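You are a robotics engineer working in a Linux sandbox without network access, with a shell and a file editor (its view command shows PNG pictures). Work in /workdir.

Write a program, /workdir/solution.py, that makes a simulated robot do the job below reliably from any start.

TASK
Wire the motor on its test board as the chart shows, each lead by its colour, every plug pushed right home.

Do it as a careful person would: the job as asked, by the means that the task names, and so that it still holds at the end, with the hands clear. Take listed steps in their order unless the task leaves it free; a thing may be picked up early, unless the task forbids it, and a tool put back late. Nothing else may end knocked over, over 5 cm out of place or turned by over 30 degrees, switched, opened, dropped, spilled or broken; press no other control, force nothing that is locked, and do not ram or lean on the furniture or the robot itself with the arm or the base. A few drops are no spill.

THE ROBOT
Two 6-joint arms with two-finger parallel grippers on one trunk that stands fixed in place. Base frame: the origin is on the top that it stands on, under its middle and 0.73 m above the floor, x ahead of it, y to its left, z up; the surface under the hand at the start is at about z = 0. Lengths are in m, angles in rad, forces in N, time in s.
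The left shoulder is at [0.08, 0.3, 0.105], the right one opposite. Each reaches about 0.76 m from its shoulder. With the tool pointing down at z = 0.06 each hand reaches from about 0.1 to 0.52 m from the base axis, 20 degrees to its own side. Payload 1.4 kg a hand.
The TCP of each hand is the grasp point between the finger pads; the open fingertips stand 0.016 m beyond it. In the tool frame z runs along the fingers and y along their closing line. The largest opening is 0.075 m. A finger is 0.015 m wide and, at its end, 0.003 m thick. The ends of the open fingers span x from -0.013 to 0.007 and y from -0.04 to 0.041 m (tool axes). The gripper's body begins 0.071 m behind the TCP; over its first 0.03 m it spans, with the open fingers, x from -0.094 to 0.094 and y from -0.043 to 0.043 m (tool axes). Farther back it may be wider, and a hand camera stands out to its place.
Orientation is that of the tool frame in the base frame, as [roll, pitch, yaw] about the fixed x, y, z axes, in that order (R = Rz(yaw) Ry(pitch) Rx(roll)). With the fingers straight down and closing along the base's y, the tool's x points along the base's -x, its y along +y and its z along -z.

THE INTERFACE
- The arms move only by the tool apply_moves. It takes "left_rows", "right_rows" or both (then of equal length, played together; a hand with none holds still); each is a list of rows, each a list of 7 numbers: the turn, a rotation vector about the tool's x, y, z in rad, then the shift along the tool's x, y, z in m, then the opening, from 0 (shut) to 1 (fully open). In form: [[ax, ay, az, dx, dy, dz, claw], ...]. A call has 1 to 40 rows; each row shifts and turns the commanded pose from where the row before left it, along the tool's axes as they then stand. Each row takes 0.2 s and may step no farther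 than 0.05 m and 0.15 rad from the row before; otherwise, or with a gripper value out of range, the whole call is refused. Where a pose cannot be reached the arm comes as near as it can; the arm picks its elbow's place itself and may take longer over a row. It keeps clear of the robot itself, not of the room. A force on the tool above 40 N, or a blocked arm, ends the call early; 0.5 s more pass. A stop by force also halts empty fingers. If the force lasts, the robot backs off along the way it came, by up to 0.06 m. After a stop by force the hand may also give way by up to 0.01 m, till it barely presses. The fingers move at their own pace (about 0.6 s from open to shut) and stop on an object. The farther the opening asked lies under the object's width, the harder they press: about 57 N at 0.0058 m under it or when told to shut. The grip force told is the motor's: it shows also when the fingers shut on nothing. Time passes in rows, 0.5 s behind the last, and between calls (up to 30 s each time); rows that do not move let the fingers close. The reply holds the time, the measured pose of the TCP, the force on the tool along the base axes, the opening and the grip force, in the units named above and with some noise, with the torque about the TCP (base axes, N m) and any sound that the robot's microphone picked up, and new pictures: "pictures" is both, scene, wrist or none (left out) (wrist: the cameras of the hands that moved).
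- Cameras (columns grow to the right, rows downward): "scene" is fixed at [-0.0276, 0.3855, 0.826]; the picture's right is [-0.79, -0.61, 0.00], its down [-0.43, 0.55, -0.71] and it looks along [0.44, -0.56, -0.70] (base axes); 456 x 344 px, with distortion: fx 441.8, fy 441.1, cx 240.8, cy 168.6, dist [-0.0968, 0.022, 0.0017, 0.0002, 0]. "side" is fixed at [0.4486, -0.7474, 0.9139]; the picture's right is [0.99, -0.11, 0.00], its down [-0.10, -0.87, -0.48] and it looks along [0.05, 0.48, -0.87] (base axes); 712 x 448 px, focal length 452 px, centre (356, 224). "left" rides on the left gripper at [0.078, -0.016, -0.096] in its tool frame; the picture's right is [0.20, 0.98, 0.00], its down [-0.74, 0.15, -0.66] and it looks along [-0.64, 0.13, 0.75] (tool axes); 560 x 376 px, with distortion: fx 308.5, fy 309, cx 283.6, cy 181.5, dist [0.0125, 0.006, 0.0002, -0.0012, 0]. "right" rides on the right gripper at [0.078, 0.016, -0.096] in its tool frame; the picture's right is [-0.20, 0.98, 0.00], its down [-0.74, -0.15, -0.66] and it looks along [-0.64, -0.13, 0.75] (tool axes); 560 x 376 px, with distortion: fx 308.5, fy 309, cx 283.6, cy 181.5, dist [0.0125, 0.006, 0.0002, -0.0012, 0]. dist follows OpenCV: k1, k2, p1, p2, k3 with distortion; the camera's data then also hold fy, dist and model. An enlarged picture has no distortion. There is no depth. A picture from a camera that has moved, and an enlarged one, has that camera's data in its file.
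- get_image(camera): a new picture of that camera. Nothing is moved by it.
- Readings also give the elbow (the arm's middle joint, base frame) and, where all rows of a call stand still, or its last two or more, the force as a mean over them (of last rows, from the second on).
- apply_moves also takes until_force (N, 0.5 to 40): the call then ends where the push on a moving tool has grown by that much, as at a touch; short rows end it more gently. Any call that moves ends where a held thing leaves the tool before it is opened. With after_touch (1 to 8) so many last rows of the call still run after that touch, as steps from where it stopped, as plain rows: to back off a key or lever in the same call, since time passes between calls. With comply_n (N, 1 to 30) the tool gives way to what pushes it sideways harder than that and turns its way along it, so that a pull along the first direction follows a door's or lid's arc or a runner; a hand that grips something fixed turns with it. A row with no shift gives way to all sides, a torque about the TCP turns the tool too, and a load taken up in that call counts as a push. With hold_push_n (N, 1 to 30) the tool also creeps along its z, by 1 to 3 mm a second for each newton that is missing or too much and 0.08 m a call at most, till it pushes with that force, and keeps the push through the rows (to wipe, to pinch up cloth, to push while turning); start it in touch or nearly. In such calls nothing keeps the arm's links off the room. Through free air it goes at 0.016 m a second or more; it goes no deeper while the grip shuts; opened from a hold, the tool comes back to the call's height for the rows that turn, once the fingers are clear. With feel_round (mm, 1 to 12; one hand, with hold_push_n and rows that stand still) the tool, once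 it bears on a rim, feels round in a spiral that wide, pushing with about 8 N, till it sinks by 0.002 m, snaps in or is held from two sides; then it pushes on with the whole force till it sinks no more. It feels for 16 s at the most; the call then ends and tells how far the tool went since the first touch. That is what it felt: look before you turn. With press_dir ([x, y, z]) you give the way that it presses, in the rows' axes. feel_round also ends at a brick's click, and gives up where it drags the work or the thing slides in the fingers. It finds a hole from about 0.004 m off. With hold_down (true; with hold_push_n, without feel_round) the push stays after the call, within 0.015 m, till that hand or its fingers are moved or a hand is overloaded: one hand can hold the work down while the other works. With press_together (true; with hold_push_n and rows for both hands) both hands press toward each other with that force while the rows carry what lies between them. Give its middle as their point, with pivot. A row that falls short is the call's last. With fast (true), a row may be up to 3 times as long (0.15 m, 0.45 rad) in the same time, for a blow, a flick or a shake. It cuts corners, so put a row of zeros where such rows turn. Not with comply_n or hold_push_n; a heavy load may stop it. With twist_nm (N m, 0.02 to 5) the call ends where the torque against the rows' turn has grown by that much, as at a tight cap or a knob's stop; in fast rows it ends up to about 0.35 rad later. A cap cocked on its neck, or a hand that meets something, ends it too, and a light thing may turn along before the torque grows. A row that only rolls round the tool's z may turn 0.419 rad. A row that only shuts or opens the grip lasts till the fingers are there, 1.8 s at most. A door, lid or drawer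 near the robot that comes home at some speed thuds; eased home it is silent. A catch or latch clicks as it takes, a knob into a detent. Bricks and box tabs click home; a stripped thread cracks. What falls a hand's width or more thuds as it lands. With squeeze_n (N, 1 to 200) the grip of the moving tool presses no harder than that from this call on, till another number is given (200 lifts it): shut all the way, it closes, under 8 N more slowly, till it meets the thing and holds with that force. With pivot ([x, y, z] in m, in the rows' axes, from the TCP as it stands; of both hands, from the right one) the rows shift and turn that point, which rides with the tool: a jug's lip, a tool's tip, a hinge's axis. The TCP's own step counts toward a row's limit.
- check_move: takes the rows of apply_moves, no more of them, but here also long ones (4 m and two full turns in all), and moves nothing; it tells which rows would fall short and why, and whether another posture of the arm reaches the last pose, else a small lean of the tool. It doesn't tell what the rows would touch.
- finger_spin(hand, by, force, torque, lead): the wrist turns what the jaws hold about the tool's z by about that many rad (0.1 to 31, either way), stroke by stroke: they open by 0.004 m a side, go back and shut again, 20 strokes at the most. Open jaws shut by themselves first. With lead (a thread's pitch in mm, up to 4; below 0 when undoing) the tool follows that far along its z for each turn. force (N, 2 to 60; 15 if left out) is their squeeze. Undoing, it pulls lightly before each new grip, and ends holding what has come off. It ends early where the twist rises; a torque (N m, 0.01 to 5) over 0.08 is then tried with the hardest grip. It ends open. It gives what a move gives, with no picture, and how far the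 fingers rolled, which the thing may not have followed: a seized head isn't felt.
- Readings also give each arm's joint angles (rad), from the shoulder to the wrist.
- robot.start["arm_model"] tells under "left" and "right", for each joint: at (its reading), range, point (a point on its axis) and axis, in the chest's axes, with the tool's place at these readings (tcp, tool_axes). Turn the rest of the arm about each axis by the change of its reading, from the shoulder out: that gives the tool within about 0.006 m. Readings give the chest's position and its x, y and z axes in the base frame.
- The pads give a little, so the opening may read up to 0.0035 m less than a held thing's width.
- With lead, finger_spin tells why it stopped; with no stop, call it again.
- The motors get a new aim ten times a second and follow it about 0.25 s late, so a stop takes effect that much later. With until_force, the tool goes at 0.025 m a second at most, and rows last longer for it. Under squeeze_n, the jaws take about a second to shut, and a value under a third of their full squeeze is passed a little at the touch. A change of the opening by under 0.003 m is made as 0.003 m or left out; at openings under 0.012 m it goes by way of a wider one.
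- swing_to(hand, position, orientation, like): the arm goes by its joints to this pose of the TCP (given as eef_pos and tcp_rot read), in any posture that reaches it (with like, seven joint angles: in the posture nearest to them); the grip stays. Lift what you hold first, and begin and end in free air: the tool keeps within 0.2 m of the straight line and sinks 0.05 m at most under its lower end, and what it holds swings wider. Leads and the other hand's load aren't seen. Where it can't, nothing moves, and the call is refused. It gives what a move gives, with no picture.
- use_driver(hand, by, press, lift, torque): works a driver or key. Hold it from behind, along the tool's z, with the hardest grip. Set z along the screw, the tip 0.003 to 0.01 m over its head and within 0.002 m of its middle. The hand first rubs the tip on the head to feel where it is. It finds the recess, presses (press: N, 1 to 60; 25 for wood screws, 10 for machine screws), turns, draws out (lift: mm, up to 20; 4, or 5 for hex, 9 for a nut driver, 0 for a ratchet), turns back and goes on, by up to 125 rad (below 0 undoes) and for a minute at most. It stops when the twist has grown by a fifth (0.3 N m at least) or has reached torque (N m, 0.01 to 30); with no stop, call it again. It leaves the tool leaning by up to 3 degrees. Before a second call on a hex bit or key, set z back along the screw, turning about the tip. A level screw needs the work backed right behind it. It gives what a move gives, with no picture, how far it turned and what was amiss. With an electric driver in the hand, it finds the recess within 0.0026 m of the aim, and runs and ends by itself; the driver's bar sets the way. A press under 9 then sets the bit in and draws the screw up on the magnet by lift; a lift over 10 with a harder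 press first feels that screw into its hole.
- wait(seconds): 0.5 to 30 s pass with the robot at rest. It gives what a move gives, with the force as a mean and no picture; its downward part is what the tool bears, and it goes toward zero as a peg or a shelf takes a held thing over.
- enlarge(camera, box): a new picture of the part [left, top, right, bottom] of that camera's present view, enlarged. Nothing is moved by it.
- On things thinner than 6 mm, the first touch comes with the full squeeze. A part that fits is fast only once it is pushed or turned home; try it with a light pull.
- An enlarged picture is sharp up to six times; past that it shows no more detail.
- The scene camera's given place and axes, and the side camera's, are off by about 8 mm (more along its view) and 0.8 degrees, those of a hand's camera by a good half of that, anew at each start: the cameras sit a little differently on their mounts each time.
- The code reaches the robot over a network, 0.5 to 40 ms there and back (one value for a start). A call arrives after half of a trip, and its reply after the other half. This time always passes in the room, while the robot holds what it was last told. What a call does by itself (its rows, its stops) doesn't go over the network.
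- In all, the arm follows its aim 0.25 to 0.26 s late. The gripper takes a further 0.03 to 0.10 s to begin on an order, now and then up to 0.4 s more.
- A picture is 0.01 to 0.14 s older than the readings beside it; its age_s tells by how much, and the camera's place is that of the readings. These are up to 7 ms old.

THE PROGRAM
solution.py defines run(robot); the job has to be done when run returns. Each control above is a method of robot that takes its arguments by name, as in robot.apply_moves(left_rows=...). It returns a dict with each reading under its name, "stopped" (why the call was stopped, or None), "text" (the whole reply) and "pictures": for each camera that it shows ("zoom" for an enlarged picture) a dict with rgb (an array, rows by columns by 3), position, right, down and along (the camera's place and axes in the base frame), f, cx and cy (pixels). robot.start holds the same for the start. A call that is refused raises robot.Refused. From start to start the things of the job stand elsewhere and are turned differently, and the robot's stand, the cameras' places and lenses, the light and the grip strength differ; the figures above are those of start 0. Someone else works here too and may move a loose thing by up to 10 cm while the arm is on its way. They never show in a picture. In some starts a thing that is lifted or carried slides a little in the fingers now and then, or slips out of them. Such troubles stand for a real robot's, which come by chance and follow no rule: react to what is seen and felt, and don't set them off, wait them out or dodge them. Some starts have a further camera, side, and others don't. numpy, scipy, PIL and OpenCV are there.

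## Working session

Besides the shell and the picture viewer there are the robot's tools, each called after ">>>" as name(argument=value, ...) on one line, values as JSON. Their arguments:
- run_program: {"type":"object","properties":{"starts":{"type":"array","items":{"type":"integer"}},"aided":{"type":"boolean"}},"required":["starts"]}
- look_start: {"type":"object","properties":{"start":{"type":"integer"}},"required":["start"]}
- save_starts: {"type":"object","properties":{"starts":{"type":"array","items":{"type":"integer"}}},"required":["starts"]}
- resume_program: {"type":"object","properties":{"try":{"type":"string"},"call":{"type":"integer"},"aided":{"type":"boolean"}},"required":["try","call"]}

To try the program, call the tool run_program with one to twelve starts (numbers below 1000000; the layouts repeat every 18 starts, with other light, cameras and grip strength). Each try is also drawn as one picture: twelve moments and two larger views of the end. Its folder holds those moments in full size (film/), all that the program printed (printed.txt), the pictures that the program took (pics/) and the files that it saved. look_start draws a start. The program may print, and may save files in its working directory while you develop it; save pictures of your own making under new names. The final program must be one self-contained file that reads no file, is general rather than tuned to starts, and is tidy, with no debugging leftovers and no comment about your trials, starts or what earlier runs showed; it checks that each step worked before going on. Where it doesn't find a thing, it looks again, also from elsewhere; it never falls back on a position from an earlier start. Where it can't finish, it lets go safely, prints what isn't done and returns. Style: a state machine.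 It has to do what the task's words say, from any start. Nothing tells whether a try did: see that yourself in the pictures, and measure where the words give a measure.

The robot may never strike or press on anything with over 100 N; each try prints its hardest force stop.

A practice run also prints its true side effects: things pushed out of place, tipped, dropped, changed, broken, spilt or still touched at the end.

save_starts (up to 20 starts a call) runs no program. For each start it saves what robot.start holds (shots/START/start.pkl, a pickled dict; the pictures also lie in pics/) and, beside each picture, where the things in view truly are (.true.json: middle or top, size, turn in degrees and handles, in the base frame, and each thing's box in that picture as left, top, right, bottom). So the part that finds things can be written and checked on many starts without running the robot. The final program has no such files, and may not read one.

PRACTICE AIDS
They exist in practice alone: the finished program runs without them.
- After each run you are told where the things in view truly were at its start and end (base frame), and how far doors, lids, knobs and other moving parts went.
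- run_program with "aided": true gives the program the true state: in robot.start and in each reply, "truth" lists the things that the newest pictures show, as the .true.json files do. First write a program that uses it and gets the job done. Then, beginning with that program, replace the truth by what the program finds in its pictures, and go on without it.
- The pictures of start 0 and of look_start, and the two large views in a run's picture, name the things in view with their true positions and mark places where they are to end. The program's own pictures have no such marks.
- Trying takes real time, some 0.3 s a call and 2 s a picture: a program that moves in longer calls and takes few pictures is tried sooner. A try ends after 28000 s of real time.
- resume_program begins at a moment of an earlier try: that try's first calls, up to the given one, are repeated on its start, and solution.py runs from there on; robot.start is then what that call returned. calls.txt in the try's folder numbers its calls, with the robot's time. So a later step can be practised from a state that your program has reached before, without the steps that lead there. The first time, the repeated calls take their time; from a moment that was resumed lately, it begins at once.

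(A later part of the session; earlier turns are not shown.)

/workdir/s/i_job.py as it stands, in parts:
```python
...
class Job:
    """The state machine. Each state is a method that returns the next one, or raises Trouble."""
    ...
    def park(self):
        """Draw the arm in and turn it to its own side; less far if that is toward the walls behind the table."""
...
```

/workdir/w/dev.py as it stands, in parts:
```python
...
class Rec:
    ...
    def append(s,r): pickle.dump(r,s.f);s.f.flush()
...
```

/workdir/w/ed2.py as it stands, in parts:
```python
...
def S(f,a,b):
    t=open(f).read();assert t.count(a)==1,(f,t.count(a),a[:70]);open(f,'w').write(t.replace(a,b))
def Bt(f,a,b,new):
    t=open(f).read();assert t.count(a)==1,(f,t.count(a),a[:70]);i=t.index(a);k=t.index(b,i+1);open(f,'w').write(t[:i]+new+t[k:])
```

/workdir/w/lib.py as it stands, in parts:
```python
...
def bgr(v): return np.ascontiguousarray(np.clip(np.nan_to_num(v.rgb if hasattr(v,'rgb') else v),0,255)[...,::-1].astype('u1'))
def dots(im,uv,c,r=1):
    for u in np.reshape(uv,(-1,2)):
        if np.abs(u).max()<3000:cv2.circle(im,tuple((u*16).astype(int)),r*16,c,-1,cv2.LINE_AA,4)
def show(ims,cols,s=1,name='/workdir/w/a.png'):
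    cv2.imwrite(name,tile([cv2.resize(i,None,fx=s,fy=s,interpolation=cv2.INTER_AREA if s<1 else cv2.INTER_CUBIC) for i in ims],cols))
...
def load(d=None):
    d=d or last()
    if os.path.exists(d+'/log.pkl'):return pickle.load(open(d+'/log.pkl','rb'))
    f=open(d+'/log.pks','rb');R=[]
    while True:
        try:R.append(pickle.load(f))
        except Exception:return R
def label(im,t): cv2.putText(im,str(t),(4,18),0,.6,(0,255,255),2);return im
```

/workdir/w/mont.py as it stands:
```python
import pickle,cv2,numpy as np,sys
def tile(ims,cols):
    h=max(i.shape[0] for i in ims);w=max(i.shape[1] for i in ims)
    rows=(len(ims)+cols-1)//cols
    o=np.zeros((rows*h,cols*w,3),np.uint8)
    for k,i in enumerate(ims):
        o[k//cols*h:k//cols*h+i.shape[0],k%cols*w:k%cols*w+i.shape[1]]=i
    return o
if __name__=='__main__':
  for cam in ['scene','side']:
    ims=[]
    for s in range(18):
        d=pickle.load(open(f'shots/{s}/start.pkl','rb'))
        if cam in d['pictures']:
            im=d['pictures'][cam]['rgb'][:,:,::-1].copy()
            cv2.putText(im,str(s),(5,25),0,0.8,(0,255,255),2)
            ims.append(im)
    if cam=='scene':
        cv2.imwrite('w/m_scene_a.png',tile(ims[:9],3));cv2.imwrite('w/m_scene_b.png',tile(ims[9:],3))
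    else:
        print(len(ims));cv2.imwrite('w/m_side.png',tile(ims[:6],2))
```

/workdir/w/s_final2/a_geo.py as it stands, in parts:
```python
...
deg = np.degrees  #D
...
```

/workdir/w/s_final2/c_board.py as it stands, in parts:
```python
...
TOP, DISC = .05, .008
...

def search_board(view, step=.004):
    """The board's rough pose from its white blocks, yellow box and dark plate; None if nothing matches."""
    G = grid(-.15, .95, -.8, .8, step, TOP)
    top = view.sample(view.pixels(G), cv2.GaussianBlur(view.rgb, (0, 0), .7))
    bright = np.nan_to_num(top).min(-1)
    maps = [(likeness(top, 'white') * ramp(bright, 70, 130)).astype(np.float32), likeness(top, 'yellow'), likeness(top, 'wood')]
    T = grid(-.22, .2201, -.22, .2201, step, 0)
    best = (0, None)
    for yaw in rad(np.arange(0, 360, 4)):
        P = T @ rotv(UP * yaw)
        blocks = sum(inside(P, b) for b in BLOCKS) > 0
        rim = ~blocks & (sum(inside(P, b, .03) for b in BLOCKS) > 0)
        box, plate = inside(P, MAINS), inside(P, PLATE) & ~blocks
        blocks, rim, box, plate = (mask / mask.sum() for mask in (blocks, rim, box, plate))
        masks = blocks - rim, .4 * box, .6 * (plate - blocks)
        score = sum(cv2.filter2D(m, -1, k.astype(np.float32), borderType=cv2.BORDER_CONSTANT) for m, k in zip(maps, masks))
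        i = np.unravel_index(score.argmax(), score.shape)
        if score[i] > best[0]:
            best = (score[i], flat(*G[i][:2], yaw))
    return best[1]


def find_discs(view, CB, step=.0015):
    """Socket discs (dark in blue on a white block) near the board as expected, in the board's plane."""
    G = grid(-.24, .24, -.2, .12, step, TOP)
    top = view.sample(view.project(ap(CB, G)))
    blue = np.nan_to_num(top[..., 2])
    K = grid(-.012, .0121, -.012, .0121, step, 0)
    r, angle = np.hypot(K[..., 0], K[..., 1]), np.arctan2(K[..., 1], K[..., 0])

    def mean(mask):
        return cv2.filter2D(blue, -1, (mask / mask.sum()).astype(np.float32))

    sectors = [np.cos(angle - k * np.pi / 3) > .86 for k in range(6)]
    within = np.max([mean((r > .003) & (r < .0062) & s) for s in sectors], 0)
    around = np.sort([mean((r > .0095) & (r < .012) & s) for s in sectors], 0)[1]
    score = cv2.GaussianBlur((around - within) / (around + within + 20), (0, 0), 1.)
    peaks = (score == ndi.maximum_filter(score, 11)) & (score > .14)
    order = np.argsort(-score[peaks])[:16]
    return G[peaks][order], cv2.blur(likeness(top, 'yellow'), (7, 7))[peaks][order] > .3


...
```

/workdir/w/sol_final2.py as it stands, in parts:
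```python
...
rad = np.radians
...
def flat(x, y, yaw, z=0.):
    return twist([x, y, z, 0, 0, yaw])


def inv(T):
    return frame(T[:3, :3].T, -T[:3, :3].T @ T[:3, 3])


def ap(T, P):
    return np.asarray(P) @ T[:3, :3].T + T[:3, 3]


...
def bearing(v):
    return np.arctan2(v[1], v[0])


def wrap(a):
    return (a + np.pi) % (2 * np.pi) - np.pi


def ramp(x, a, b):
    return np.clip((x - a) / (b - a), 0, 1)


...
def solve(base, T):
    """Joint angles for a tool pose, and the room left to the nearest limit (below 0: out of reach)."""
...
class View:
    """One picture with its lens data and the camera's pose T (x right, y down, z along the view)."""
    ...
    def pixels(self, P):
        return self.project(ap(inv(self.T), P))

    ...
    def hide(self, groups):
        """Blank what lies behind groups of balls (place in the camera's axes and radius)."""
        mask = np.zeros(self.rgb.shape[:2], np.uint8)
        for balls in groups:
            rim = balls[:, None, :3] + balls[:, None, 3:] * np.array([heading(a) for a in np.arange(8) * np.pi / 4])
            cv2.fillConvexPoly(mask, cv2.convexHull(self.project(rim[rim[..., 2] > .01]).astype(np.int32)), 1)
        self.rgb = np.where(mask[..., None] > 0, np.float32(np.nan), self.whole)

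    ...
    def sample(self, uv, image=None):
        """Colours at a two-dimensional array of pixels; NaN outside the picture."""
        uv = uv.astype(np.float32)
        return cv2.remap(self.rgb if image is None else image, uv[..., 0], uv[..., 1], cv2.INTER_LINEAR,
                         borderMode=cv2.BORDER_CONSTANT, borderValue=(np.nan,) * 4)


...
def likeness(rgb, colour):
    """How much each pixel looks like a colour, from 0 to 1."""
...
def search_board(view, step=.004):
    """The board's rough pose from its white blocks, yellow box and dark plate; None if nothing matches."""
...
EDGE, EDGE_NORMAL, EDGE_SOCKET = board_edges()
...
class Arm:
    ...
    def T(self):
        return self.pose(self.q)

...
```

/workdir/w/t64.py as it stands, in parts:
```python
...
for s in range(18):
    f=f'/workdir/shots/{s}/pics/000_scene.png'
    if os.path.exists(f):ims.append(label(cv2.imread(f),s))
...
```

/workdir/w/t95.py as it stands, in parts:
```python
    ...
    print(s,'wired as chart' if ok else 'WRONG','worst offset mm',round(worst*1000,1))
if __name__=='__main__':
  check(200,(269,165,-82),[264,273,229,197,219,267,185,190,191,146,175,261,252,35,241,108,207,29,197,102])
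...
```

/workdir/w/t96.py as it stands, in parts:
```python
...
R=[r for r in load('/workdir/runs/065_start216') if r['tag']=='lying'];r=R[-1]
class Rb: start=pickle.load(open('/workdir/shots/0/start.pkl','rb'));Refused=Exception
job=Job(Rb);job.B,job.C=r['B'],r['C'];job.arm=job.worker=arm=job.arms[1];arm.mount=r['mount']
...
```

>>> run_program(starts=[218,201,204,206,210,213])

```text
start 218: the program ran to its end; ended at 29 s after 29 calls; force stops 0; side effects: none; picture: runs/068_start218/film.png
truly, at the start (base frame, m): brown lead middle [0.399, -0.294, 0.002]; brown plug middle [0.405, -0.181, 0.006], turned -6.0 degrees; brown plug middle [0.418, -0.183, 0.006], turned 173.0 degrees; blue lead middle [0.151, -0.247, 0.002]; blue plug middle [0.144, -0.132, 0.006], turned -3.0 degrees; blue plug middle [0.18, -0.135, 0.006], turned -3.0 degrees; green lead middle [0.482, -0.227, 0.002]; green plug middle [0.485, -0.115, 0.006], turned 164.0 degrees; green plug middle [0.52, -0.116, 0.006], turned 165.0 degrees; red lead middle [0.381, -0.189, 0.004]; red plug middle [0.371, -0.085, 0.006], turned 11.0 degrees; red plug middle [0.406, -0.076, 0.006], turned -162.0 degrees; white lead middle [0.34, -0.169, 0.002]; white plug middle [0.279, -0.072, 0.006], turned 29.0 degrees; white plug middle [0.312, -0.058, 0.006], turned 26.0 degrees; wiring chart middle [0.539, 0.192, 0.133], turned -90.0 degrees
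truly, at the end (base frame, m): brown lead middle [0.399, -0.294, 0.002]; brown plug middle [0.405, -0.181, 0.006], turned -6.0 degrees; brown plug middle [0.418, -0.183, 0.006], turned 173.0 degrees; blue lead middle [0.151, -0.247, 0.002]; blue plug middle [0.144, -0.132, 0.006], turned -3.0 degrees; blue plug middle [0.18, -0.135, 0.006], turned -3.0 degrees; green lead middle [0.482, -0.227, 0.002]; green plug middle [0.485, -0.115, 0.006], turned 164.0 degrees; green plug middle [0.52, -0.116, 0.006], turned 165.0 degrees; red lead middle [0.381, -0.189, 0.004]; red plug middle [0.371, -0.085, 0.006], turned 11.0 degrees; red plug middle [0.406, -0.076, 0.006], turned -162.0 degrees; white lead middle [0.34, -0.169, 0.002]; white plug middle [0.279, -0.072, 0.006], turned 29.0 degrees; white plug middle [0.312, -0.058, 0.006], turned 26.0 degrees; motor test board middle [0.269, 0.165, 0.048], turned -82.0 degrees
Trouble in find_board: INJECTED before find_board:1605 use:1474 calibrate:1506 follow:621
Trouble in find_board: INJECTED before find_board:1605 use:1474 calibrate:1506 follow:621
Trouble in find_board: no place to look at the board from
Not done: the board or the chart was not made out, so nothing is wired.

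start 201: the program ran to its end; ended at 1727 s after 1673 calls; force stops 0; side effects: none; picture: runs/068_start201/film.png
truly, at the start (base frame, m): brown lead middle [0.682, -0.305, 0.002]; brown plug middle [0.583, -0.247, 0.006], turned 57.0 degrees; brown plug middle [0.605, -0.219, 0.006], turned 53.0 degrees; blue lead middle [0.467, -0.528, 0.002]; blue plug middle [0.389, -0.444, 0.006], turned 36.0 degrees; blue plug middle [0.419, -0.424, 0.006], turned 36.0 degrees; green lead middle [0.712, -0.261, 0.002]; green plug middle [0.622, -0.189, 0.006], turned 48.0 degrees; red lead middle [0.619, -0.363, 0.002]; red plug middle [0.528, -0.294, 0.006], turned 115.0 degrees; red plug middle [0.554, -0.269, 0.006], turned -142.0 degrees; white lead middle [0.585, -0.438, 0.002]; white plug middle [0.499, -0.362, 0.006], turned 45.0 degrees; white plug middle [0.527, -0.339, 0.006], turned 41.0 degrees; motor test board middle [0.353, -0.158, 0.048], turned -48.0 degrees; wiring chart middle [0.493, 0.048, 0.133], turned -45.0 degrees
truly, at the end (base frame, m): brown lead middle [0.264, -0.096, 0.078]; brown plug middle [0.288, -0.071, 0.061], turned -150.0 degrees; brown plug middle [0.302, -0.154, 0.061], turned 142.0 degrees; blue lead middle [0.324, -0.155, 0.077]; blue plug middle [0.254, -0.101, 0.061], turned 55.0 degrees; blue plug middle [0.268, -0.184, 0.061], turned -170.0 degrees; green lead middle [0.299, -0.155, 0.084]; green plug middle [0.298, -0.217, 0.061], turned -73.0 degrees; green plug middle [0.221, -0.131, 0.061], turned 70.0 degrees; red lead middle [0.417, -0.197, 0.098]; red plug middle [0.411, -0.275, 0.061], turned 168.0 degrees; red plug middle [0.361, -0.22, 0.061], turned 126.0 degrees; white lead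 middle [0.398, -0.249, 0.089]; white plug middle [0.377, -0.305, 0.061], turned 161.0 degrees; white plug middle [0.328, -0.25, 0.061], turned 83.0 degrees; motor test board middle [0.353, -0.158, 0.048], turned -48.0 degrees
Trouble in find_board: INJECTED after find_board:1605 use:1471 park:1465 travel:1408 follow:621
Trouble in rear: INJECTED after rear:1889 grip:680
Trouble in rear: INJECTED after rear:1893 shift:1438 follow:621
Trouble in rear: INJECTED after rear:1867 follow:621
Trouble in release: INJECTED after release:2025 let_go:1456 shift:1438 follow:621
Trouble in pick: INJECTED after pick:1744 follow:621
Trouble in rear: INJECTED before rear:1868 settle:663 follow:621
Trouble in pick: INJECTED after pick:1764 shift:1438 follow:621
Trouble in rear: INJECTED before rear:1865 swing_over:1423 travel:1408 follow:621
Trouble in aim: INJECTED before aim:1945 settle:663 follow:621
Trouble in approach: INJECTED after approach:1727 travel:1408 follow:621

start 204: the program ran to its end; ended at 2108 s after 1920 calls; force stops 0; side effects: none; picture: runs/068_start204/film.png
truly, at the start (base frame, m): brown lead middle [0.401, -0.594, 0.004]; brown plug middle [0.386, -0.48, 0.006], turned 178.0 degrees; brown plug middle [0.423, -0.48, 0.006], turned 179.0 degrees; blue lead middle [0.083, -0.504, 0.002]; blue plug middle [0.109, -0.392, 0.006], turned -20.0 degrees; blue plug middle [0.143, -0.406, 0.006], turned -20.0 degrees; green lead middle [0.552, -0.508, 0.002]; green plug middle [0.538, -0.394, 0.006], turned 4.0 degrees; green plug middle [0.574, -0.396, 0.006], turned 0.0 degrees; red lead middle [0.425, -0.519, 0.002]; red plug middle [0.396, -0.41, 0.006], turned 171.0 degrees; red plug middle [0.431, -0.403, 0.006], turned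 167.0 degrees; white lead middle [0.274, -0.554, 0.002]; white plug middle [0.235, -0.446, 0.006], turned 17.0 degrees; white plug middle [0.27, -0.44, 0.006], turned 13.0 degrees; wiring chart middle [0.563, -0.101, 0.133], turned -88.0 degrees
truly, at the end (base frame, m): brown lead middle [0.292, -0.057, 0.075]; brown plug middle [0.297, -0.072, 0.061], turned -132.0 degrees; brown plug middle [0.249, -0.141, 0.061], turned 62.0 degrees; blue lead middle [0.294, -0.103, 0.108]; blue plug middle [0.204, -0.14, 0.061], turned -84.0 degrees; blue plug middle [0.252, -0.07, 0.061], turned -146.0 degrees; green lead middle [0.193, -0.092, 0.087]; green plug middle [0.207, -0.069, 0.061], turned -148.0 degrees; green plug middle [0.203, -0.184, 0.061], turned 53.0 degrees; red lead middle [0.293, -0.247, 0.093]; red plug middle [0.244, -0.304, 0.061], turned -175.0 degrees; red plug middle [0.247, -0.23, 0.061], turned -111.0 degrees; white lead middle [0.247, -0.231, 0.083]; white plug middle [0.199, -0.303, 0.061], turned 153.0 degrees; white plug middle [0.202, -0.229, 0.061], turned -88.0 degrees; motor test board middle [0.283, -0.179, 0.048], turned -92.0 degrees
Trouble in pick: INJECTED after pick:1744 follow:621
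Trouble in release: INJECTED after release:2025 let_go:1454 grip:680
Trouble in approach: INJECTED after approach:1727 travel:1408 follow:621
Trouble in rear: INJECTED before rear:1865 swing_over:1423 travel:1408 follow:621
Trouble in pick: INJECTED after pick:1750 settle:663 follow:621
Trouble in rear: INJECTED after rear:1865 swing_over:1423 travel:1408 follow:621
Trouble in hover: INJECTED after hover:1915 swing_over:1423 travel:1408 follow:621
Trouble in rear: INJECTED before rear:1865 swing_over:1423 travel:1408 follow:621
Trouble in rear: a move was stopped: stopped in row 4 (right hand): the held thing left the tool; the commanded pose is now the measured one
Trouble in rear: INJECTED before rear:1873 grip:680
Trouble in approach: the plug is not where it was
Trouble in approach: the plug is not where it was

start 206: the program ran to its end; ended at 1954 s after 1793 calls; force stops 0; side effects: none; picture: runs/068_start206/film.png
truly, at the start (base frame, m): brown lead middle [0.452, -0.305, 0.003]; brown plug middle [0.439, -0.189, 0.006], turned 178.0 degrees; brown plug middle [0.473, -0.193, 0.006], turned 177.0 degrees; blue lead middle [0.253, -0.224, 0.002]; blue plug middle [0.209, -0.118, 0.006], turned 16.0 degrees; blue plug middle [0.244, -0.11, 0.006], turned 16.0 degrees; green lead middle [0.498, -0.299, 0.003]; green plug middle [0.546, -0.195, 0.006], turned 149.0 degrees; green plug middle [0.569, -0.21, 0.006], turned 148.0 degrees; red lead middle [0.396, -0.266, 0.002]; red plug middle [0.371, -0.154, 0.006], turned 24.0 degrees; red plug middle [0.407, -0.152, 0.006], turned 179.0 degrees; white lead middle [0.317, -0.288, 0.002]; white plug middle [0.301, -0.174, 0.006], turned 5.0 degrees; white plug middle [0.337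, -0.175, 0.006], turned 1.0 degrees; motor test board middle [0.302, 0.118, 0.048], turned -81.0 degrees
truly, at the end (base frame, m): brown lead middle [0.329, 0.141, 0.1]; brown plug middle [0.262, 0.149, 0.061], turned 177.0 degrees; brown plug middle [0.294, 0.226, 0.061], turned -161.0 degrees; blue lead middle [0.279, 0.129, 0.103]; blue plug middle [0.217, 0.141, 0.061], turned 149.0 degrees; blue plug middle [0.25, 0.219, 0.061], turned 135.0 degrees; green lead middle [0.194, 0.171, 0.074]; green plug middle [0.206, 0.211, 0.061], turned -168.0 degrees; green plug middle [0.225, 0.098, 0.061], turned -6.0 degrees; red lead middle [0.332, 0.039, 0.08]; red plug middle [0.289, -0.012, 0.061], turned 138.0 degrees; red plug middle [0.276, 0.061, 0.061], turned 94.0 degrees; white lead middle [0.294, 0.022, 0.086]; white plug middle [0.244, -0.019, 0.061], turned 120.0 degrees; white plug middle [0.232, 0.053, 0.061], turned -103.0 degrees; motor test board middle [0.302, 0.118, 0.048], turned -81.0 degrees
Trouble in approach: INJECTED after approach:1727 travel:1408 follow:621
Trouble in hover: INJECTED before hover:1917 come_over:1435 travel:1408 follow:621
Trouble in locate: INJECTED after locate:1630 face:1486 travel:1408 follow:621
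Trouble in pick: INJECTED after pick:1751 follow:621
Trouble in rear: INJECTED after rear:1873 grip:680
Trouble in rear: INJECTED before rear:1866 travel:1408 follow:621
Trouble in rear: a move was stopped: stopped in row 3 (left hand): the held thing left the tool; the commanded pose is now the measured one
Trouble in rear: INJECTED after rear:1866 travel:1408 follow:621
Trouble in rear: INJECTED before rear:1868 settle:663 follow:621
Trouble in rear: INJECTED after rear:1868 settle:663 follow:621
Trouble in rear: INJECTED before rear:1891 shift:1438 follow:621

start 210: the program ran to its end; ended at 1643 s after 1602 calls; force stops 0; side effects: none; picture: runs/068_start210/film.png
truly, at the start (base frame, m): brown lead middle [0.376, -0.208, 0.003]; brown plug middle [0.357, -0.094, 0.006], turned 179.0 degrees; brown plug middle [0.393, -0.096, 0.006], turned -179.0 degrees; blue lead middle [0.274, -0.248, 0.004]; blue plug middle [0.193, -0.166, 0.006], turned -170.0 degrees; blue plug middle [0.223, -0.145, 0.006], turned -146.0 degrees; green lead middle [0.554, -0.283, 0.002]; green plug middle [0.618, -0.188, 0.006], turned -23.0 degrees; red lead middle [0.422, -0.297, 0.002]; red plug middle [0.363, -0.198, 0.006], turned 18.0 degrees; red plug middle [0.411, -0.182, 0.006], turned -168.0 degrees; white lead middle [0.256, -0.279, 0.004]; white plug middle [0.276, -0.166, 0.006], turned 146.0 degrees; white plug middle [0.311, -0.178, 0.006], turned 160.0 degrees; motor test board middle [0.341, 0.121, 0.048], turned -92.0 degrees; wiring chart middle [0.616, 0.087, 0.133], turned -88.0 degrees
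truly, at the end (base frame, m): brown lead middle [0.386, 0.16, 0.099]; brown plug middle [0.356, 0.229, 0.061], turned 17.0 degrees; brown plug middle [0.308, 0.159, 0.061], turned -16.0 degrees; blue lead middle [0.35, 0.163, 0.101]; blue plug middle [0.263, 0.161, 0.061], turned 150.0 degrees; blue plug middle [0.311, 0.231, 0.061], turned 139.0 degrees; green lead middle [0.32, 0.177, 0.097]; green plug middle [0.266, 0.232, 0.061], turned -130.0 degrees; green plug middle [0.261, 0.117, 0.061], turned 12.0 degrees; red lead middle [0.28, 0.002, 0.072]; red plug middle [0.304, 0.071, 0.061], turned -102.0 degrees; red plug middle [0.301, -0.003, 0.061], turned 160.0 degrees; white lead middle [0.311, 0.027, 0.081]; white plug middle [0.259, 0.072, 0.061], turned -129.0 degrees; white plug middle [0.256, -0.001, 0.061], turned -44.0 degrees; motor test board middle [0.341, 0.121, 0.048], turned -92.0 degrees
Trouble in find_board: INJECTED after find_board:1605 use:1474 calibrate:1506 follow:621
Trouble in pick: INJECTED after pick:1764 shift:1438 follow:621
Trouble in rear: INJECTED before rear:1882 follow:621
Trouble in pick: INJECTED before pick:1750 settle:663 follow:621
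Trouble in rear: INJECTED before rear:1866 travel:1408 follow:621
Trouble in lay: INJECTED after lay:1845 let_go:1454 grip:680
Trouble in press: INJECTED after press:2006 bear:1954 push:644
Trouble in reseat: INJECTED after reseat:2090 regrip:2077 follow:621
Trouble in release: INJECTED after release:2028 shift:1438 follow:621
Trouble in pick: INJECTED before pick:1764 shift:1438 follow:621
Trouble in rear: INJECTED before rear:1870 follow:621

start 213: the program ran to its end; ended at 2084 s after 1972 calls; force stops 0; side effects: none; picture: runs/068_start213/film.png
truly, at the start (base frame, m): brown lead middle [0.476, -0.311, 0.003]; brown plug middle [0.437, -0.2, 0.006], turned 52.0 degrees; brown plug middle [0.487, -0.196, 0.007], turned 93.0 degrees; blue lead middle [0.182, -0.297, 0.002]; blue plug middle [0.219, -0.189, 0.006], turned -25.0 degrees; blue plug middle [0.251, -0.205, 0.006], turned -25.0 degrees; green lead middle [0.648, -0.265, 0.002]; green plug middle [0.586, -0.168, 0.006], turned 29.0 degrees; green plug middle [0.619, -0.154, 0.006], turned 25.0 degrees; red lead middle [0.478, -0.195, 0.002]; red plug middle [0.396, -0.116, 0.006], turned -147.0 degrees; red plug middle [0.424, -0.094, 0.006], turned -146.0 degrees; white lead middle [0.285, -0.221, 0.002]; white plug middle [0.278, -0.106, 0.006], turned 0.0 degrees; white plug middle [0.314, -0.11, 0.006], turned -4.0 degrees; motor test board middle [0.302, 0.12, 0.048], turned -88.0 degrees
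truly, at the end (base frame, m): brown lead middle [0.243, 0.212, 0.092]; brown plug middle [0.266, 0.156, 0.061], turned -146.0 degrees; brown plug middle [0.309, 0.229, 0.061], turned -42.0 degrees; blue lead middle [0.287, 0.191, 0.083]; blue plug middle [0.264, 0.227, 0.061], turned -152.0 degrees; blue plug middle [0.221, 0.155, 0.061], turned -172.0 degrees; green lead middle [0.201, 0.175, 0.064]; green plug middle [0.222, 0.11, 0.061], turned -166.0 degrees; green plug middle [0.219, 0.226, 0.061], turned 1.0 degrees; red lead middle [0.236, 0.049, 0.075]; red plug middle [0.271, -0.007, 0.061], turned 120.0 degrees; red plug middle [0.269, 0.067, 0.061], turned 36.0 degrees; white lead middle [0.274, 0.029, 0.082]; white plug middle [0.224, 0.066, 0.061], turned -77.0 degrees; white plug middle [0.226, -0.008, 0.061], turned 114.0 degrees; motor test board middle [0.302, 0.12, 0.048], turned -88.0 degrees
Trouble in find_board: INJECTED before find_board:1605 use:1471 park:1464 travel:1408 follow:621
Trouble in lay: INJECTED before lay:1845 let_go:1456 shift:1438 follow:621
Trouble in hoist: INJECTED after hoist:1800 travel:1408 follow:621
Trouble in pick: INJECTED after pick:1750 settle:663 follow:621
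Trouble in pick: INJECTED before pick:1751 follow:621
Trouble in approach: INJECTED after approach:1727 travel:1408 follow:621
Trouble in pick: INJECTED after pick:1761 grip:680
Trouble in rear: INJECTED after rear:1891 shift:1438 follow:621
Trouble in rear: INJECTED after rear:1868 settle:663 follow:621
Trouble in rear: INJECTED before rear:1867 follow:621
Trouble in rear: INJECTED after rear:1891 shift:1438 follow:621
Trouble in pick: the grip missed the plug
Trouble in approach: the plug is not where it was
Trouble in rear: a move was stopped: stopped in row 6 (left hand): the held thing left the tool; the commanded pose is now the measured one
```

```bash
cd /workdir; for d in runs/068_*; do echo == $d; grep -A1 '^TROUBLE' $d/log.txt | grep -v '^--' | cut -c1-110 | paste - - | sed 's/TROUBLE //; s/INJECTED/INJ/; s/:[0-9]*//g'; tail -2 $d/log.txt; done
```

```text
== runs/068_start201
INJ after find_board use park travel follow	find_board None None call 7
INJ after rear grip	lay brown U1 call 94
INJ after rear shift follow	lay brown U1 call 152
INJ after rear follow	lay brown U1 call 189
INJ after release let_go shift follow	choose brown U1 call 299
INJ after pick follow	choose brown L call 316
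INJ before rear settle follow	lay brown L call 389
INJ after pick shift follow	open_up brown L call 420
INJ before rear swing_over travel follow	lay blue N call 662
INJ before aim settle follow	lay green E call 886
INJ after approach travel follow	choose green E call 904
finish white None call 1668
cpu 180.784877091
== runs/068_start204
INJ after pick follow	choose red Z1 call 50
INJ after release let_go grip	open_up red Z1 call 201
INJ after approach travel follow	choose red C1 call 216
INJ before rear swing_over travel follow	lay red C1 call 271
INJ after pick settle follow	unplug red C1 call 297
INJ after rear swing_over travel follow	lay red C1 call 435
INJ after hover swing_over travel follow	lay red C1 call 517
INJ before rear swing_over travel follow	lay red C1 call 562
a move was stopped stopped in row 4 (right hand) the held thing left the tool; the commanded pose is	open_up red C1 call 631
INJ before rear grip	lay red C1 call 668
the plug is not where it was	unplug red C1 call 697
the plug is not where it was	choose green E call 1711
finish red None call 1914
cpu 207.380453278
== runs/068_start206
INJ after approach travel follow	choose brown L call 194
INJ before hover come_over travel follow	lay brown L call 265
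INJ after locate face travel follow	choose brown L call 285
INJ after pick follow	choose brown L call 304
INJ after rear grip	lay brown L call 341
INJ before rear travel follow	lay brown L call 391
a move was stopped stopped in row 3 (left hand) the held thing left the tool; the commanded pose is 	lay brown L call 442
INJ after rear travel follow	lay brown L call 481
INJ before rear settle follow	lay brown L call 522
INJ after rear settle follow	lay brown L call 567
INJ before rear shift follow	lay brown L call 625
finish white None call 1787
cpu 224.739119914
== runs/068_start210
INJ after find_board use calibrate follow	find_board None None call 31
INJ after pick shift follow	open_up brown U1 call 95
INJ before rear follow	lay brown U1 call 148
INJ before pick settle follow	choose brown U1 call 177
INJ before rear travel follow	lay brown U1 call 202
INJ after lay let_go grip	open_up brown U1 call 209
INJ after press bear push	open_up brown U1 call 357
INJ after reseat regrip follow	choose brown U1 call 375
INJ after release shift follow	choose brown L call 525
INJ before pick shift follow	open_up blue U2 call 546
INJ before rear follow	lay blue U2 call 585
finish white None call 1597
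cpu 187.497791207
== runs/068_start213
INJ before find_board use park travel follow	find_board None None call 3
INJ before lay let_go shift follow	choose brown U1 call 82
INJ after hoist travel follow	lay brown U1 call 158
INJ after pick settle follow	choose brown U1 call 184
INJ before pick follow	choose brown U1 call 202
INJ after approach travel follow	choose brown U1 call 240
INJ after pick grip	open_up brown U1 call 269
INJ after rear shift follow	lay brown U1 call 342
INJ after rear settle follow	lay blue U2 call 386
INJ before rear follow	lay blue U2 call 425
INJ after rear shift follow	lay blue U2 call 487
the grip missed the plug	open_up blue U2 call 520
the plug is not where it was	choose white Z2 call 1460
a move was stopped stopped in row 6 (left hand) the held thing left the tool; the commanded pose is 	open_up brown L call 1783
finish brown None call 1967
cpu 256.060740833
== runs/068_start218
INJ before find_board use calibrate follow	find_board None None call 14
INJ before find_board use calibrate follow	find_board None None call 17
no place to look at the board from	finish None None call 24
finish None None call 24
cpu 5.85596446
```

```bash
cd /workdir; ls runs/068_start218/pics | grep png | tr '\n' ' '; cat > w/t100.py <<'EOF'
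from lib import *
d='/workdir/runs/068_start218/pics/';ims=[]
for f in sorted(glob.glob(d+'*_s*.png'))[2:]:
    j=json.load(open(f[:-3]+'json'));im=cv2.imread(f);j['rgb']=im[...,::-1].copy();v=View(j);B=search_board(v)
    print(f[-14:],B[:2,3],deg(bearing(B[:,0])));dots(im,v.pixels(ap(B,EDGE)),(255,0,255));ims.append(label(im,f[-14:]))
show(ims,3,.65)
EOF
cd w; python3 t100.py
```

```text
000_left.png 000_right.png 000_scene.png 000_side.png 001_scene.png 012_left.png 015_left.png 016_zoom.png 017_side.png 020_zoom.png 021_scene.png 028_zoom.png 033_zoom.png /001_scene.png [0.266 0.152] -84.00000000000003
s/017_side.png [0.278 0.168] -80.00000000000003
/021_scene.png [ 0.11  -0.436] -40.00000000000002
```

View /workdir/w/a.png

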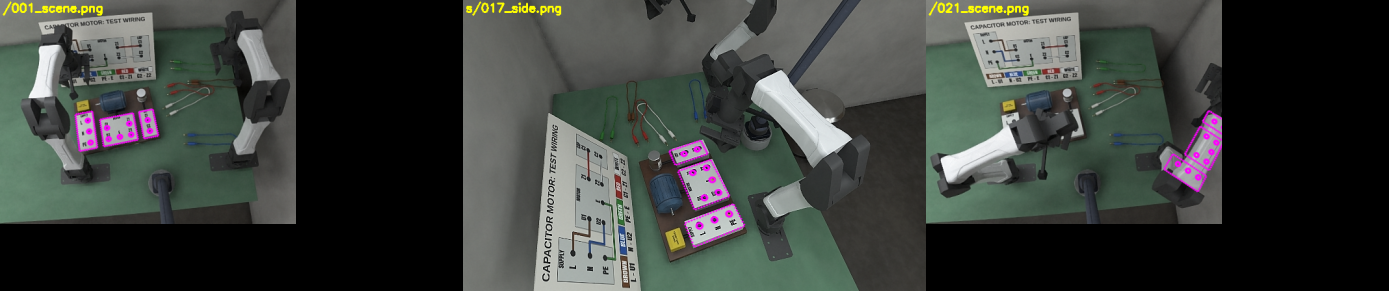

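```bash
cd /workdir; cat > w/e.py <<'EOF'
from ed2 import *
Bt(J,'''        """Find the board in a fixed camera's picture, and calibrate the nearer arm on it."""''','''        if B is None:''',
'''        """Find the board in a fixed camera's picture, and calibrate the nearer arm on it. An arm that has moved makes way."""
        if self.arm is not None:
            self.park()
        camera = self.cameras[self.setbacks % len(self.cameras)]
        view = View(self.robot.get_image(camera=camera)['pictures'][camera])
        balls = np.concatenate([arm.balls(arm.q, arm.span)[0] for arm in self.arms])
        view.hide(np.c_[ap(inv(view.T), balls[:, :3]), balls[:, 3]][:, None])
        B = search_board(view)
''')
S(J,'''self.find_board if self.setbacks < 3 else''','''self.find_board if self.setbacks < 6 else''')
EOF
cd w && python3 e.py; cat > t101.py <<'EOF'
from lib import *
import re,inspect
src=open('/workdir/s/c_board.py').read();src=src[src.index('def search_board'):src.index('def find_discs')].replace('return best[1]','return best');exec(src)
class Rb: start=pickle.load(open('/workdir/shots/0/start.pkl','rb'));Refused=Exception
job=Job(Rb)
def pic(f):
    j=json.load(open(f+'.json'));j['rgb']=cv2.imread(f+'.png')[...,::-1].copy();return View(j)
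runs={int(d.split('start')[1]):d for d in sorted(glob.glob('/workdir/runs/0[4-6]*')) if os.path.exists(d+'/pics/001_scene.png')}
ims=[];rows=[]
for s,d in sorted(runs.items(),key=lambda a:(a[0]%18,a[0])):
    v=pic(d+'/pics/001_scene');s0,B0=search_board(v)
    for arm in job.arms: arm.read=solve(arm.base,pic(d+'/pics/000_'+arm.hand).T@inv(arm.given_mount))[0]
    balls=np.concatenate([arm.balls(arm.q,arm.span)[0] for arm in job.arms])
    v.hide(np.c_[ap(inv(v.T),balls[:,:3]),balls[:,3]][:,None]);s1,B1=search_board(v)
    rows.append((s,s0,s1,np.linalg.norm((B0-B1)[:2,3])*1000,deg(wrap(bearing(B0[:,0])-bearing(B1[:,0])))))
    im=bgr(v);dots(im,v.pixels(ap(B1,EDGE)),(255,0,255));ims.append(label(im,f'{s} {s0:.2f} {s1:.2f}'))
rows=np.array(rows);o=np.argsort(rows[:,2]);print(len(rows));print(rows[o[:10]].round(2));print('largest moves');print(rows[np.argsort(-rows[:,3])[:8]].round(2));print(np.percentile(rows[:,1:3],[0,10,50,90],axis=0))
show([ims[i] for i in o[:8]],4,.7)
EOF
time python3 t101.py
```

```text
96
[[217.     0.45   0.45   0.     0.  ]
 [119.     0.63   0.54   0.     0.  ]
 [ 38.     0.6    0.6    0.     0.  ]
 [125.     0.84   0.65   4.     0.  ]
 [ 33.     0.8    0.78   0.     0.  ]
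 [ 21.     0.86   0.8    0.     0.  ]
 [ 65.     0.93   0.82   0.     0.  ]
 [136.     0.85   0.82   0.     0.  ]
 [ 12.     1.18   0.83   4.     0.  ]
 [ 51.     0.79   0.84   0.     0.  ]]
largest moves
[[ 18.     1.19   1.17   5.66   0.  ]
 [ 46.     1.05   1.08   5.66   0.  ]
 [202.     1.07   1.1    4.     0.  ]
 [ 40.     0.9    0.85   4.     0.  ]
 [ 27.     1.17   1.13   4.     0.  ]
 [ 49.     1.06   1.02   4.     0.  ]
 [ 12.     1.18   0.83   4.     0.  ]
 [101.     1.1    1.06   4.     0.  ]]
[[0.453  0.451 ]
 [0.8708 0.8427]
 [1.0998 1.0776]
 [1.2166 1.2166]]
real	5m32.821s
user	5m30.773s
sys	0m2.253s
```

View /workdir/w/a.png

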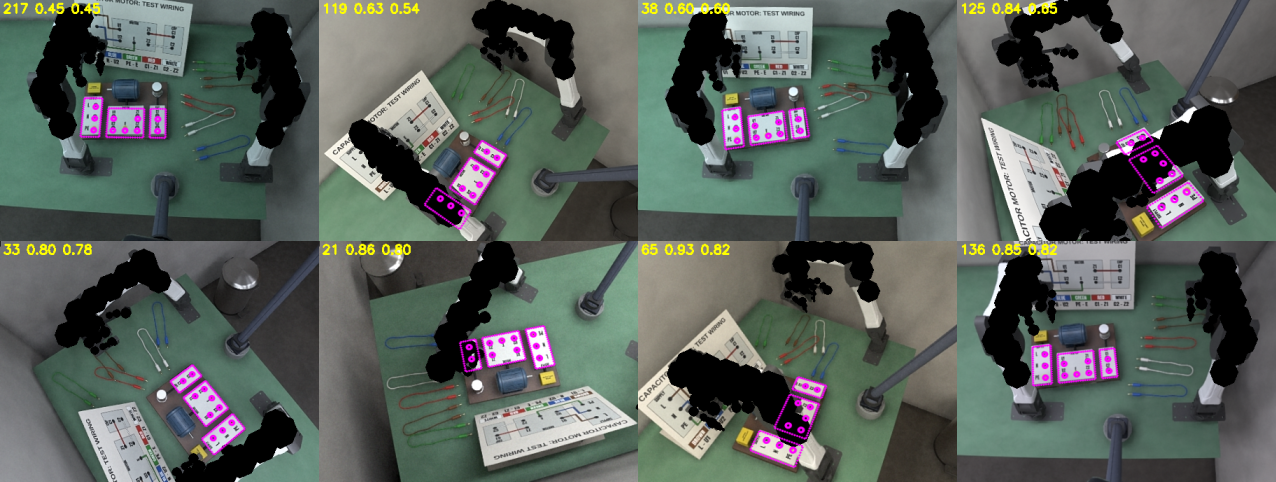

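```bash
cd /workdir; sed -n 50,75p s/b_view.py; cat > w/t102.py <<'EOF'
from lib import *
src=open('/workdir/s/c_board.py').read();src=src[src.index('def search_board'):src.index('def find_discs')]
src=src.replace('    best = (0, None)','    best = (0, None);ALL=[]').replace("        i = np.unravel","        ALL.append(score)\n        i = np.unravel").replace('return best[1]','''ALL=np.array(ALL);B=best[1];far=(np.linalg.norm(G[...,:2]-B[:2,3],axis=-1)>.06)[None]|(np.abs(wrap(rad(np.arange(0,360,4))-bearing(B[:,0])))>.5)[:,None,None]
    return best[0],ALL[far].max(),B''')
exec(src.replace('search_board','sb0'))
exec(src.replace('search_board','sb1').replace('ramp(bright, 70, 130)','ramp(bright / np.percentile(view.whole.min(-1), 98), .35, .65)'))
class Rb: start=pickle.load(open('/workdir/shots/0/start.pkl','rb'));Refused=Exception
job=Job(Rb)
def pic(f):
    j=json.load(open(f+'.json'));j['rgb']=cv2.imread(f+'.png')[...,::-1].copy();return View(j)
runs={int(d.split('start')[1]):d for d in sorted(glob.glob('/workdir/runs/0[4-6]*')) if os.path.exists(d+'/pics/001_scene.png')}
for s in (217,119,38,125,33,21,65,136,12,51,0,18,46,202,200,201):
    d=runs[s];v=pic(d+'/pics/001_scene');u=sb0(v)
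    for arm in job.arms: arm.read=solve(arm.base,pic(d+'/pics/000_'+arm.hand).T@inv(arm.given_mount))[0]
    balls=np.concatenate([arm.balls(arm.q,arm.span)[0] for arm in job.arms])
    v.hide(np.c_[ap(inv(v.T),balls[:,:3]),balls[:,3]][:,None]);a=sb0(v);b=sb1(v)
    print(s,'p98',np.percentile(v.whole.min(-1),98),'plain %.2f %.2f | masked %.2f %.2f | relative %.2f %.2f'%(*u[:2],*a[:2],*b[:2]),(np.linalg.norm((a[2]-b[2])[:2,3])*1000).round())
EOF
cd w; time python3 t102.py
```

```text
def grid(x0, x1, y0, y1, step, z):
    X, Y = np.meshgrid(np.arange(x0, x1, step), np.arange(y0, y1, step))
    return np.stack([X, Y, np.full_like(X, z)], -1)


# hue and its width in degrees, and the range over which the colour's strength comes to count
TINTS = dict(red=(-3, 14, .35, .6), brown=(-38, 16, .12, .24), blue=(128, 16, .3, .5), green=(-138, 16, .52, .76),
             gold=(-70, 22, .08, .18), yellow=(-85, 18, .6, 1.), wood=(-25, 22, .2, .35))


def likeness(rgb, colour):
    """How much each pixel looks like a colour, from 0 to 1."""
    rgb = np.nan_to_num(rgb)
    c, bright = np.log(rgb + 4), rgb.max(-1)
    a, b = c[..., 0] - c[..., 1] - .02, c[..., 2] - c[..., 1] + .06
    strength = np.hypot(a, b)
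    if colour == 'white':
        return ramp(strength, .2, .1) * ramp(bright, 55, 85)
    hue, width, faint, full = TINTS[colour]
    like = ramp(np.abs(wrap(np.arctan2(b, a) - rad(hue))), rad(1.7 * width), rad(width)) * ramp(strength, faint, full)
    if colour == 'brown':
        like *= ramp(strength, 1.1, .9)
    if colour == 'gold':
        like *= ramp(strength, .9, .7) * ramp(bright, 45, 90)
    return like.astype(np.float32)
217 p98 175.0 plain 0.45 0.31 | masked 0.45 0.31 | relative 0.45 0.31 0.0
119 p98 233.0 plain 0.63 0.58 | masked 0.54 0.52 | relative 0.53 0.51 0.0
38 p98 216.0 plain 0.60 0.48 | masked 0.60 0.48 | relative 0.61 0.48 0.0
125 p98 255.0 plain 0.84 0.51 | masked 0.65 0.44 | relative 0.65 0.44 6.0
33 p98 239.0 plain 0.80 0.59 | masked 0.78 0.61 | relative 0.80 0.61 0.0
21 p98 251.0 plain 0.86 0.60 | masked 0.80 0.49 | relative 0.83 0.50 0.0
65 p98 218.0 plain 0.93 0.58 | masked 0.82 0.58 | relative 0.81 0.57 0.0
136 p98 202.0 plain 0.85 0.54 | masked 0.82 0.55 | relative 0.82 0.55 0.0
12 p98 202.0 plain 1.18 0.65 | masked 0.83 0.68 | relative 0.83 0.68 0.0
51 p98 228.0 plain 0.79 0.61 | masked 0.84 0.60 | relative 0.84 0.60 32.0
0 p98 240.0 plain 1.31 0.66 | masked 1.30 0.59 | relative 1.27 0.57 0.0
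18 p98 251.0 plain 1.19 0.60 | masked 1.17 0.60 | relative 1.19 0.59 6.0
46 p98 217.0 plain 1.05 0.61 | masked 1.08 0.66 | relative 1.08 0.65 6.0
202 p98 220.0 plain 1.07 0.67 | masked 1.10 0.68 | relative 1.10 0.68 4.0
200 p98 199.0 plain 0.98 0.65 | masked 0.98 0.65 | relative 0.98 0.65 0.0
201 p98 196.0 plain 1.18 0.59 | masked 1.18 0.59 | relative 1.18 0.59 0.0
real	1m6.526s
user	1m3.392s
sys	0m3.347s
```

```bash
cd /workdir; cat > w/t103.py <<'EOF'
from lib import *
class Rb: start=pickle.load(open('/workdir/shots/0/start.pkl','rb'));Refused=Exception
job=Job(Rb)
def pic(f):
    j=json.load(open(f+'.json'));j['rgb']=cv2.imread(f+'.png')[...,::-1].copy();return View(j)
runs={int(d.split('start')[1]):d for d in sorted(glob.glob('/workdir/runs/0[4-6]*')) if os.path.exists(d+'/pics/001_scene.png')}
def masked(s,name='001_scene'):
    d=runs[s];v=pic(d+'/pics/'+name)
    for arm in job.arms: arm.read=solve(arm.base,pic(d+'/pics/000_'+arm.hand).T@inv(arm.given_mount))[0]
    balls=np.concatenate([arm.balls(arm.q,arm.span)[0] for arm in job.arms])
    v.hide(np.c_[ap(inv(v.T),balls[:,:3]),balls[:,3]][:,None]);return v
def variant(*reps):
    src=open('/workdir/s/c_board.py').read();src=src[src.index('def search_board'):src.index('def find_discs')]
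    for a,b in reps: assert a in src,a;src=src.replace(a,b)
    src=src.replace('    best = (0, None)','    best = (0, None);ALL=[]').replace("        i = np.unravel","        ALL.append(score)\n        i = np.unravel").replace('return best[1]','''ALL=np.array(ALL);B=best[1];yaws=rad(np.arange(0,360,4));far=(np.linalg.norm(G[...,:2]-B[:2,3],axis=-1)>.06)[None]|(np.abs(wrap(yaws-bearing(B[:,0])))>.5)[:,None,None]
    k=np.unravel_index((ALL*far).argmax(),ALL.shape)
    return best[0],ALL[k],B,flat(*G[k[1:]][:2],yaws[k[0]])''')
    g=dict(globals());exec(src,g);return g['search_board']
if __name__=='__main__':
  sb=variant();ims=[];im2=[]
  for s in (217,119,38,51):
    v=masked(s);a=sb(v);im=bgr(v.whole);dots(im,v.pixels(ap(a[2],EDGE)),(255,0,255));dots(im,v.pixels(ap(a[3],EDGE)),(0,0,255));ims.append(label(im,s))
    r=cv2.GaussianBlur(v.rgb,(0,0),.7);im2.append((255*np.dstack([likeness(r,'white')*ramp(np.nan_to_num(r).min(-1),70,130),likeness(r,'yellow'),likeness(r,'wood')])).astype('u1'))
    print(s,v.sample(v.pixels(ap(a[2],np.array([[(.02,-.02,TOP),(.11,-.06,TOP),(-.12,.08,.047),(.09,.04,.018),(0,.07,.09)]]))))[0].round().tolist())
  show(ims+im2,4,.75)
EOF
cd w; time python3 t103.py
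```

```text
217 [[165.0, 189.0, 193.0], [164.0, 188.0, 193.0], [169.0, 170.0, 66.0], [69.0, 68.0, 66.0], [71.0, 91.0, 109.0]]
119 [[221.0, 222.0, 214.0], [219.0, 218.0, 211.0], [nan, nan, nan], [87.0, 72.0, 64.0], [74.0, 92.0, 110.0]]
38 [[199.0, 220.0, 226.0], [183.0, 201.0, 206.0], [206.0, 202.0, 88.0], [82.0, 78.0, 76.0], [70.0, 94.0, 116.0]]
51 [[214.0, 223.0, 229.0], [217.0, 226.0, 234.0], [127.0, 115.0, 27.0], [27.0, 27.0, 30.0], [64.0, 87.0, 111.0]]
real	0m7.048s
user	0m6.725s
sys	0m0.430s
```

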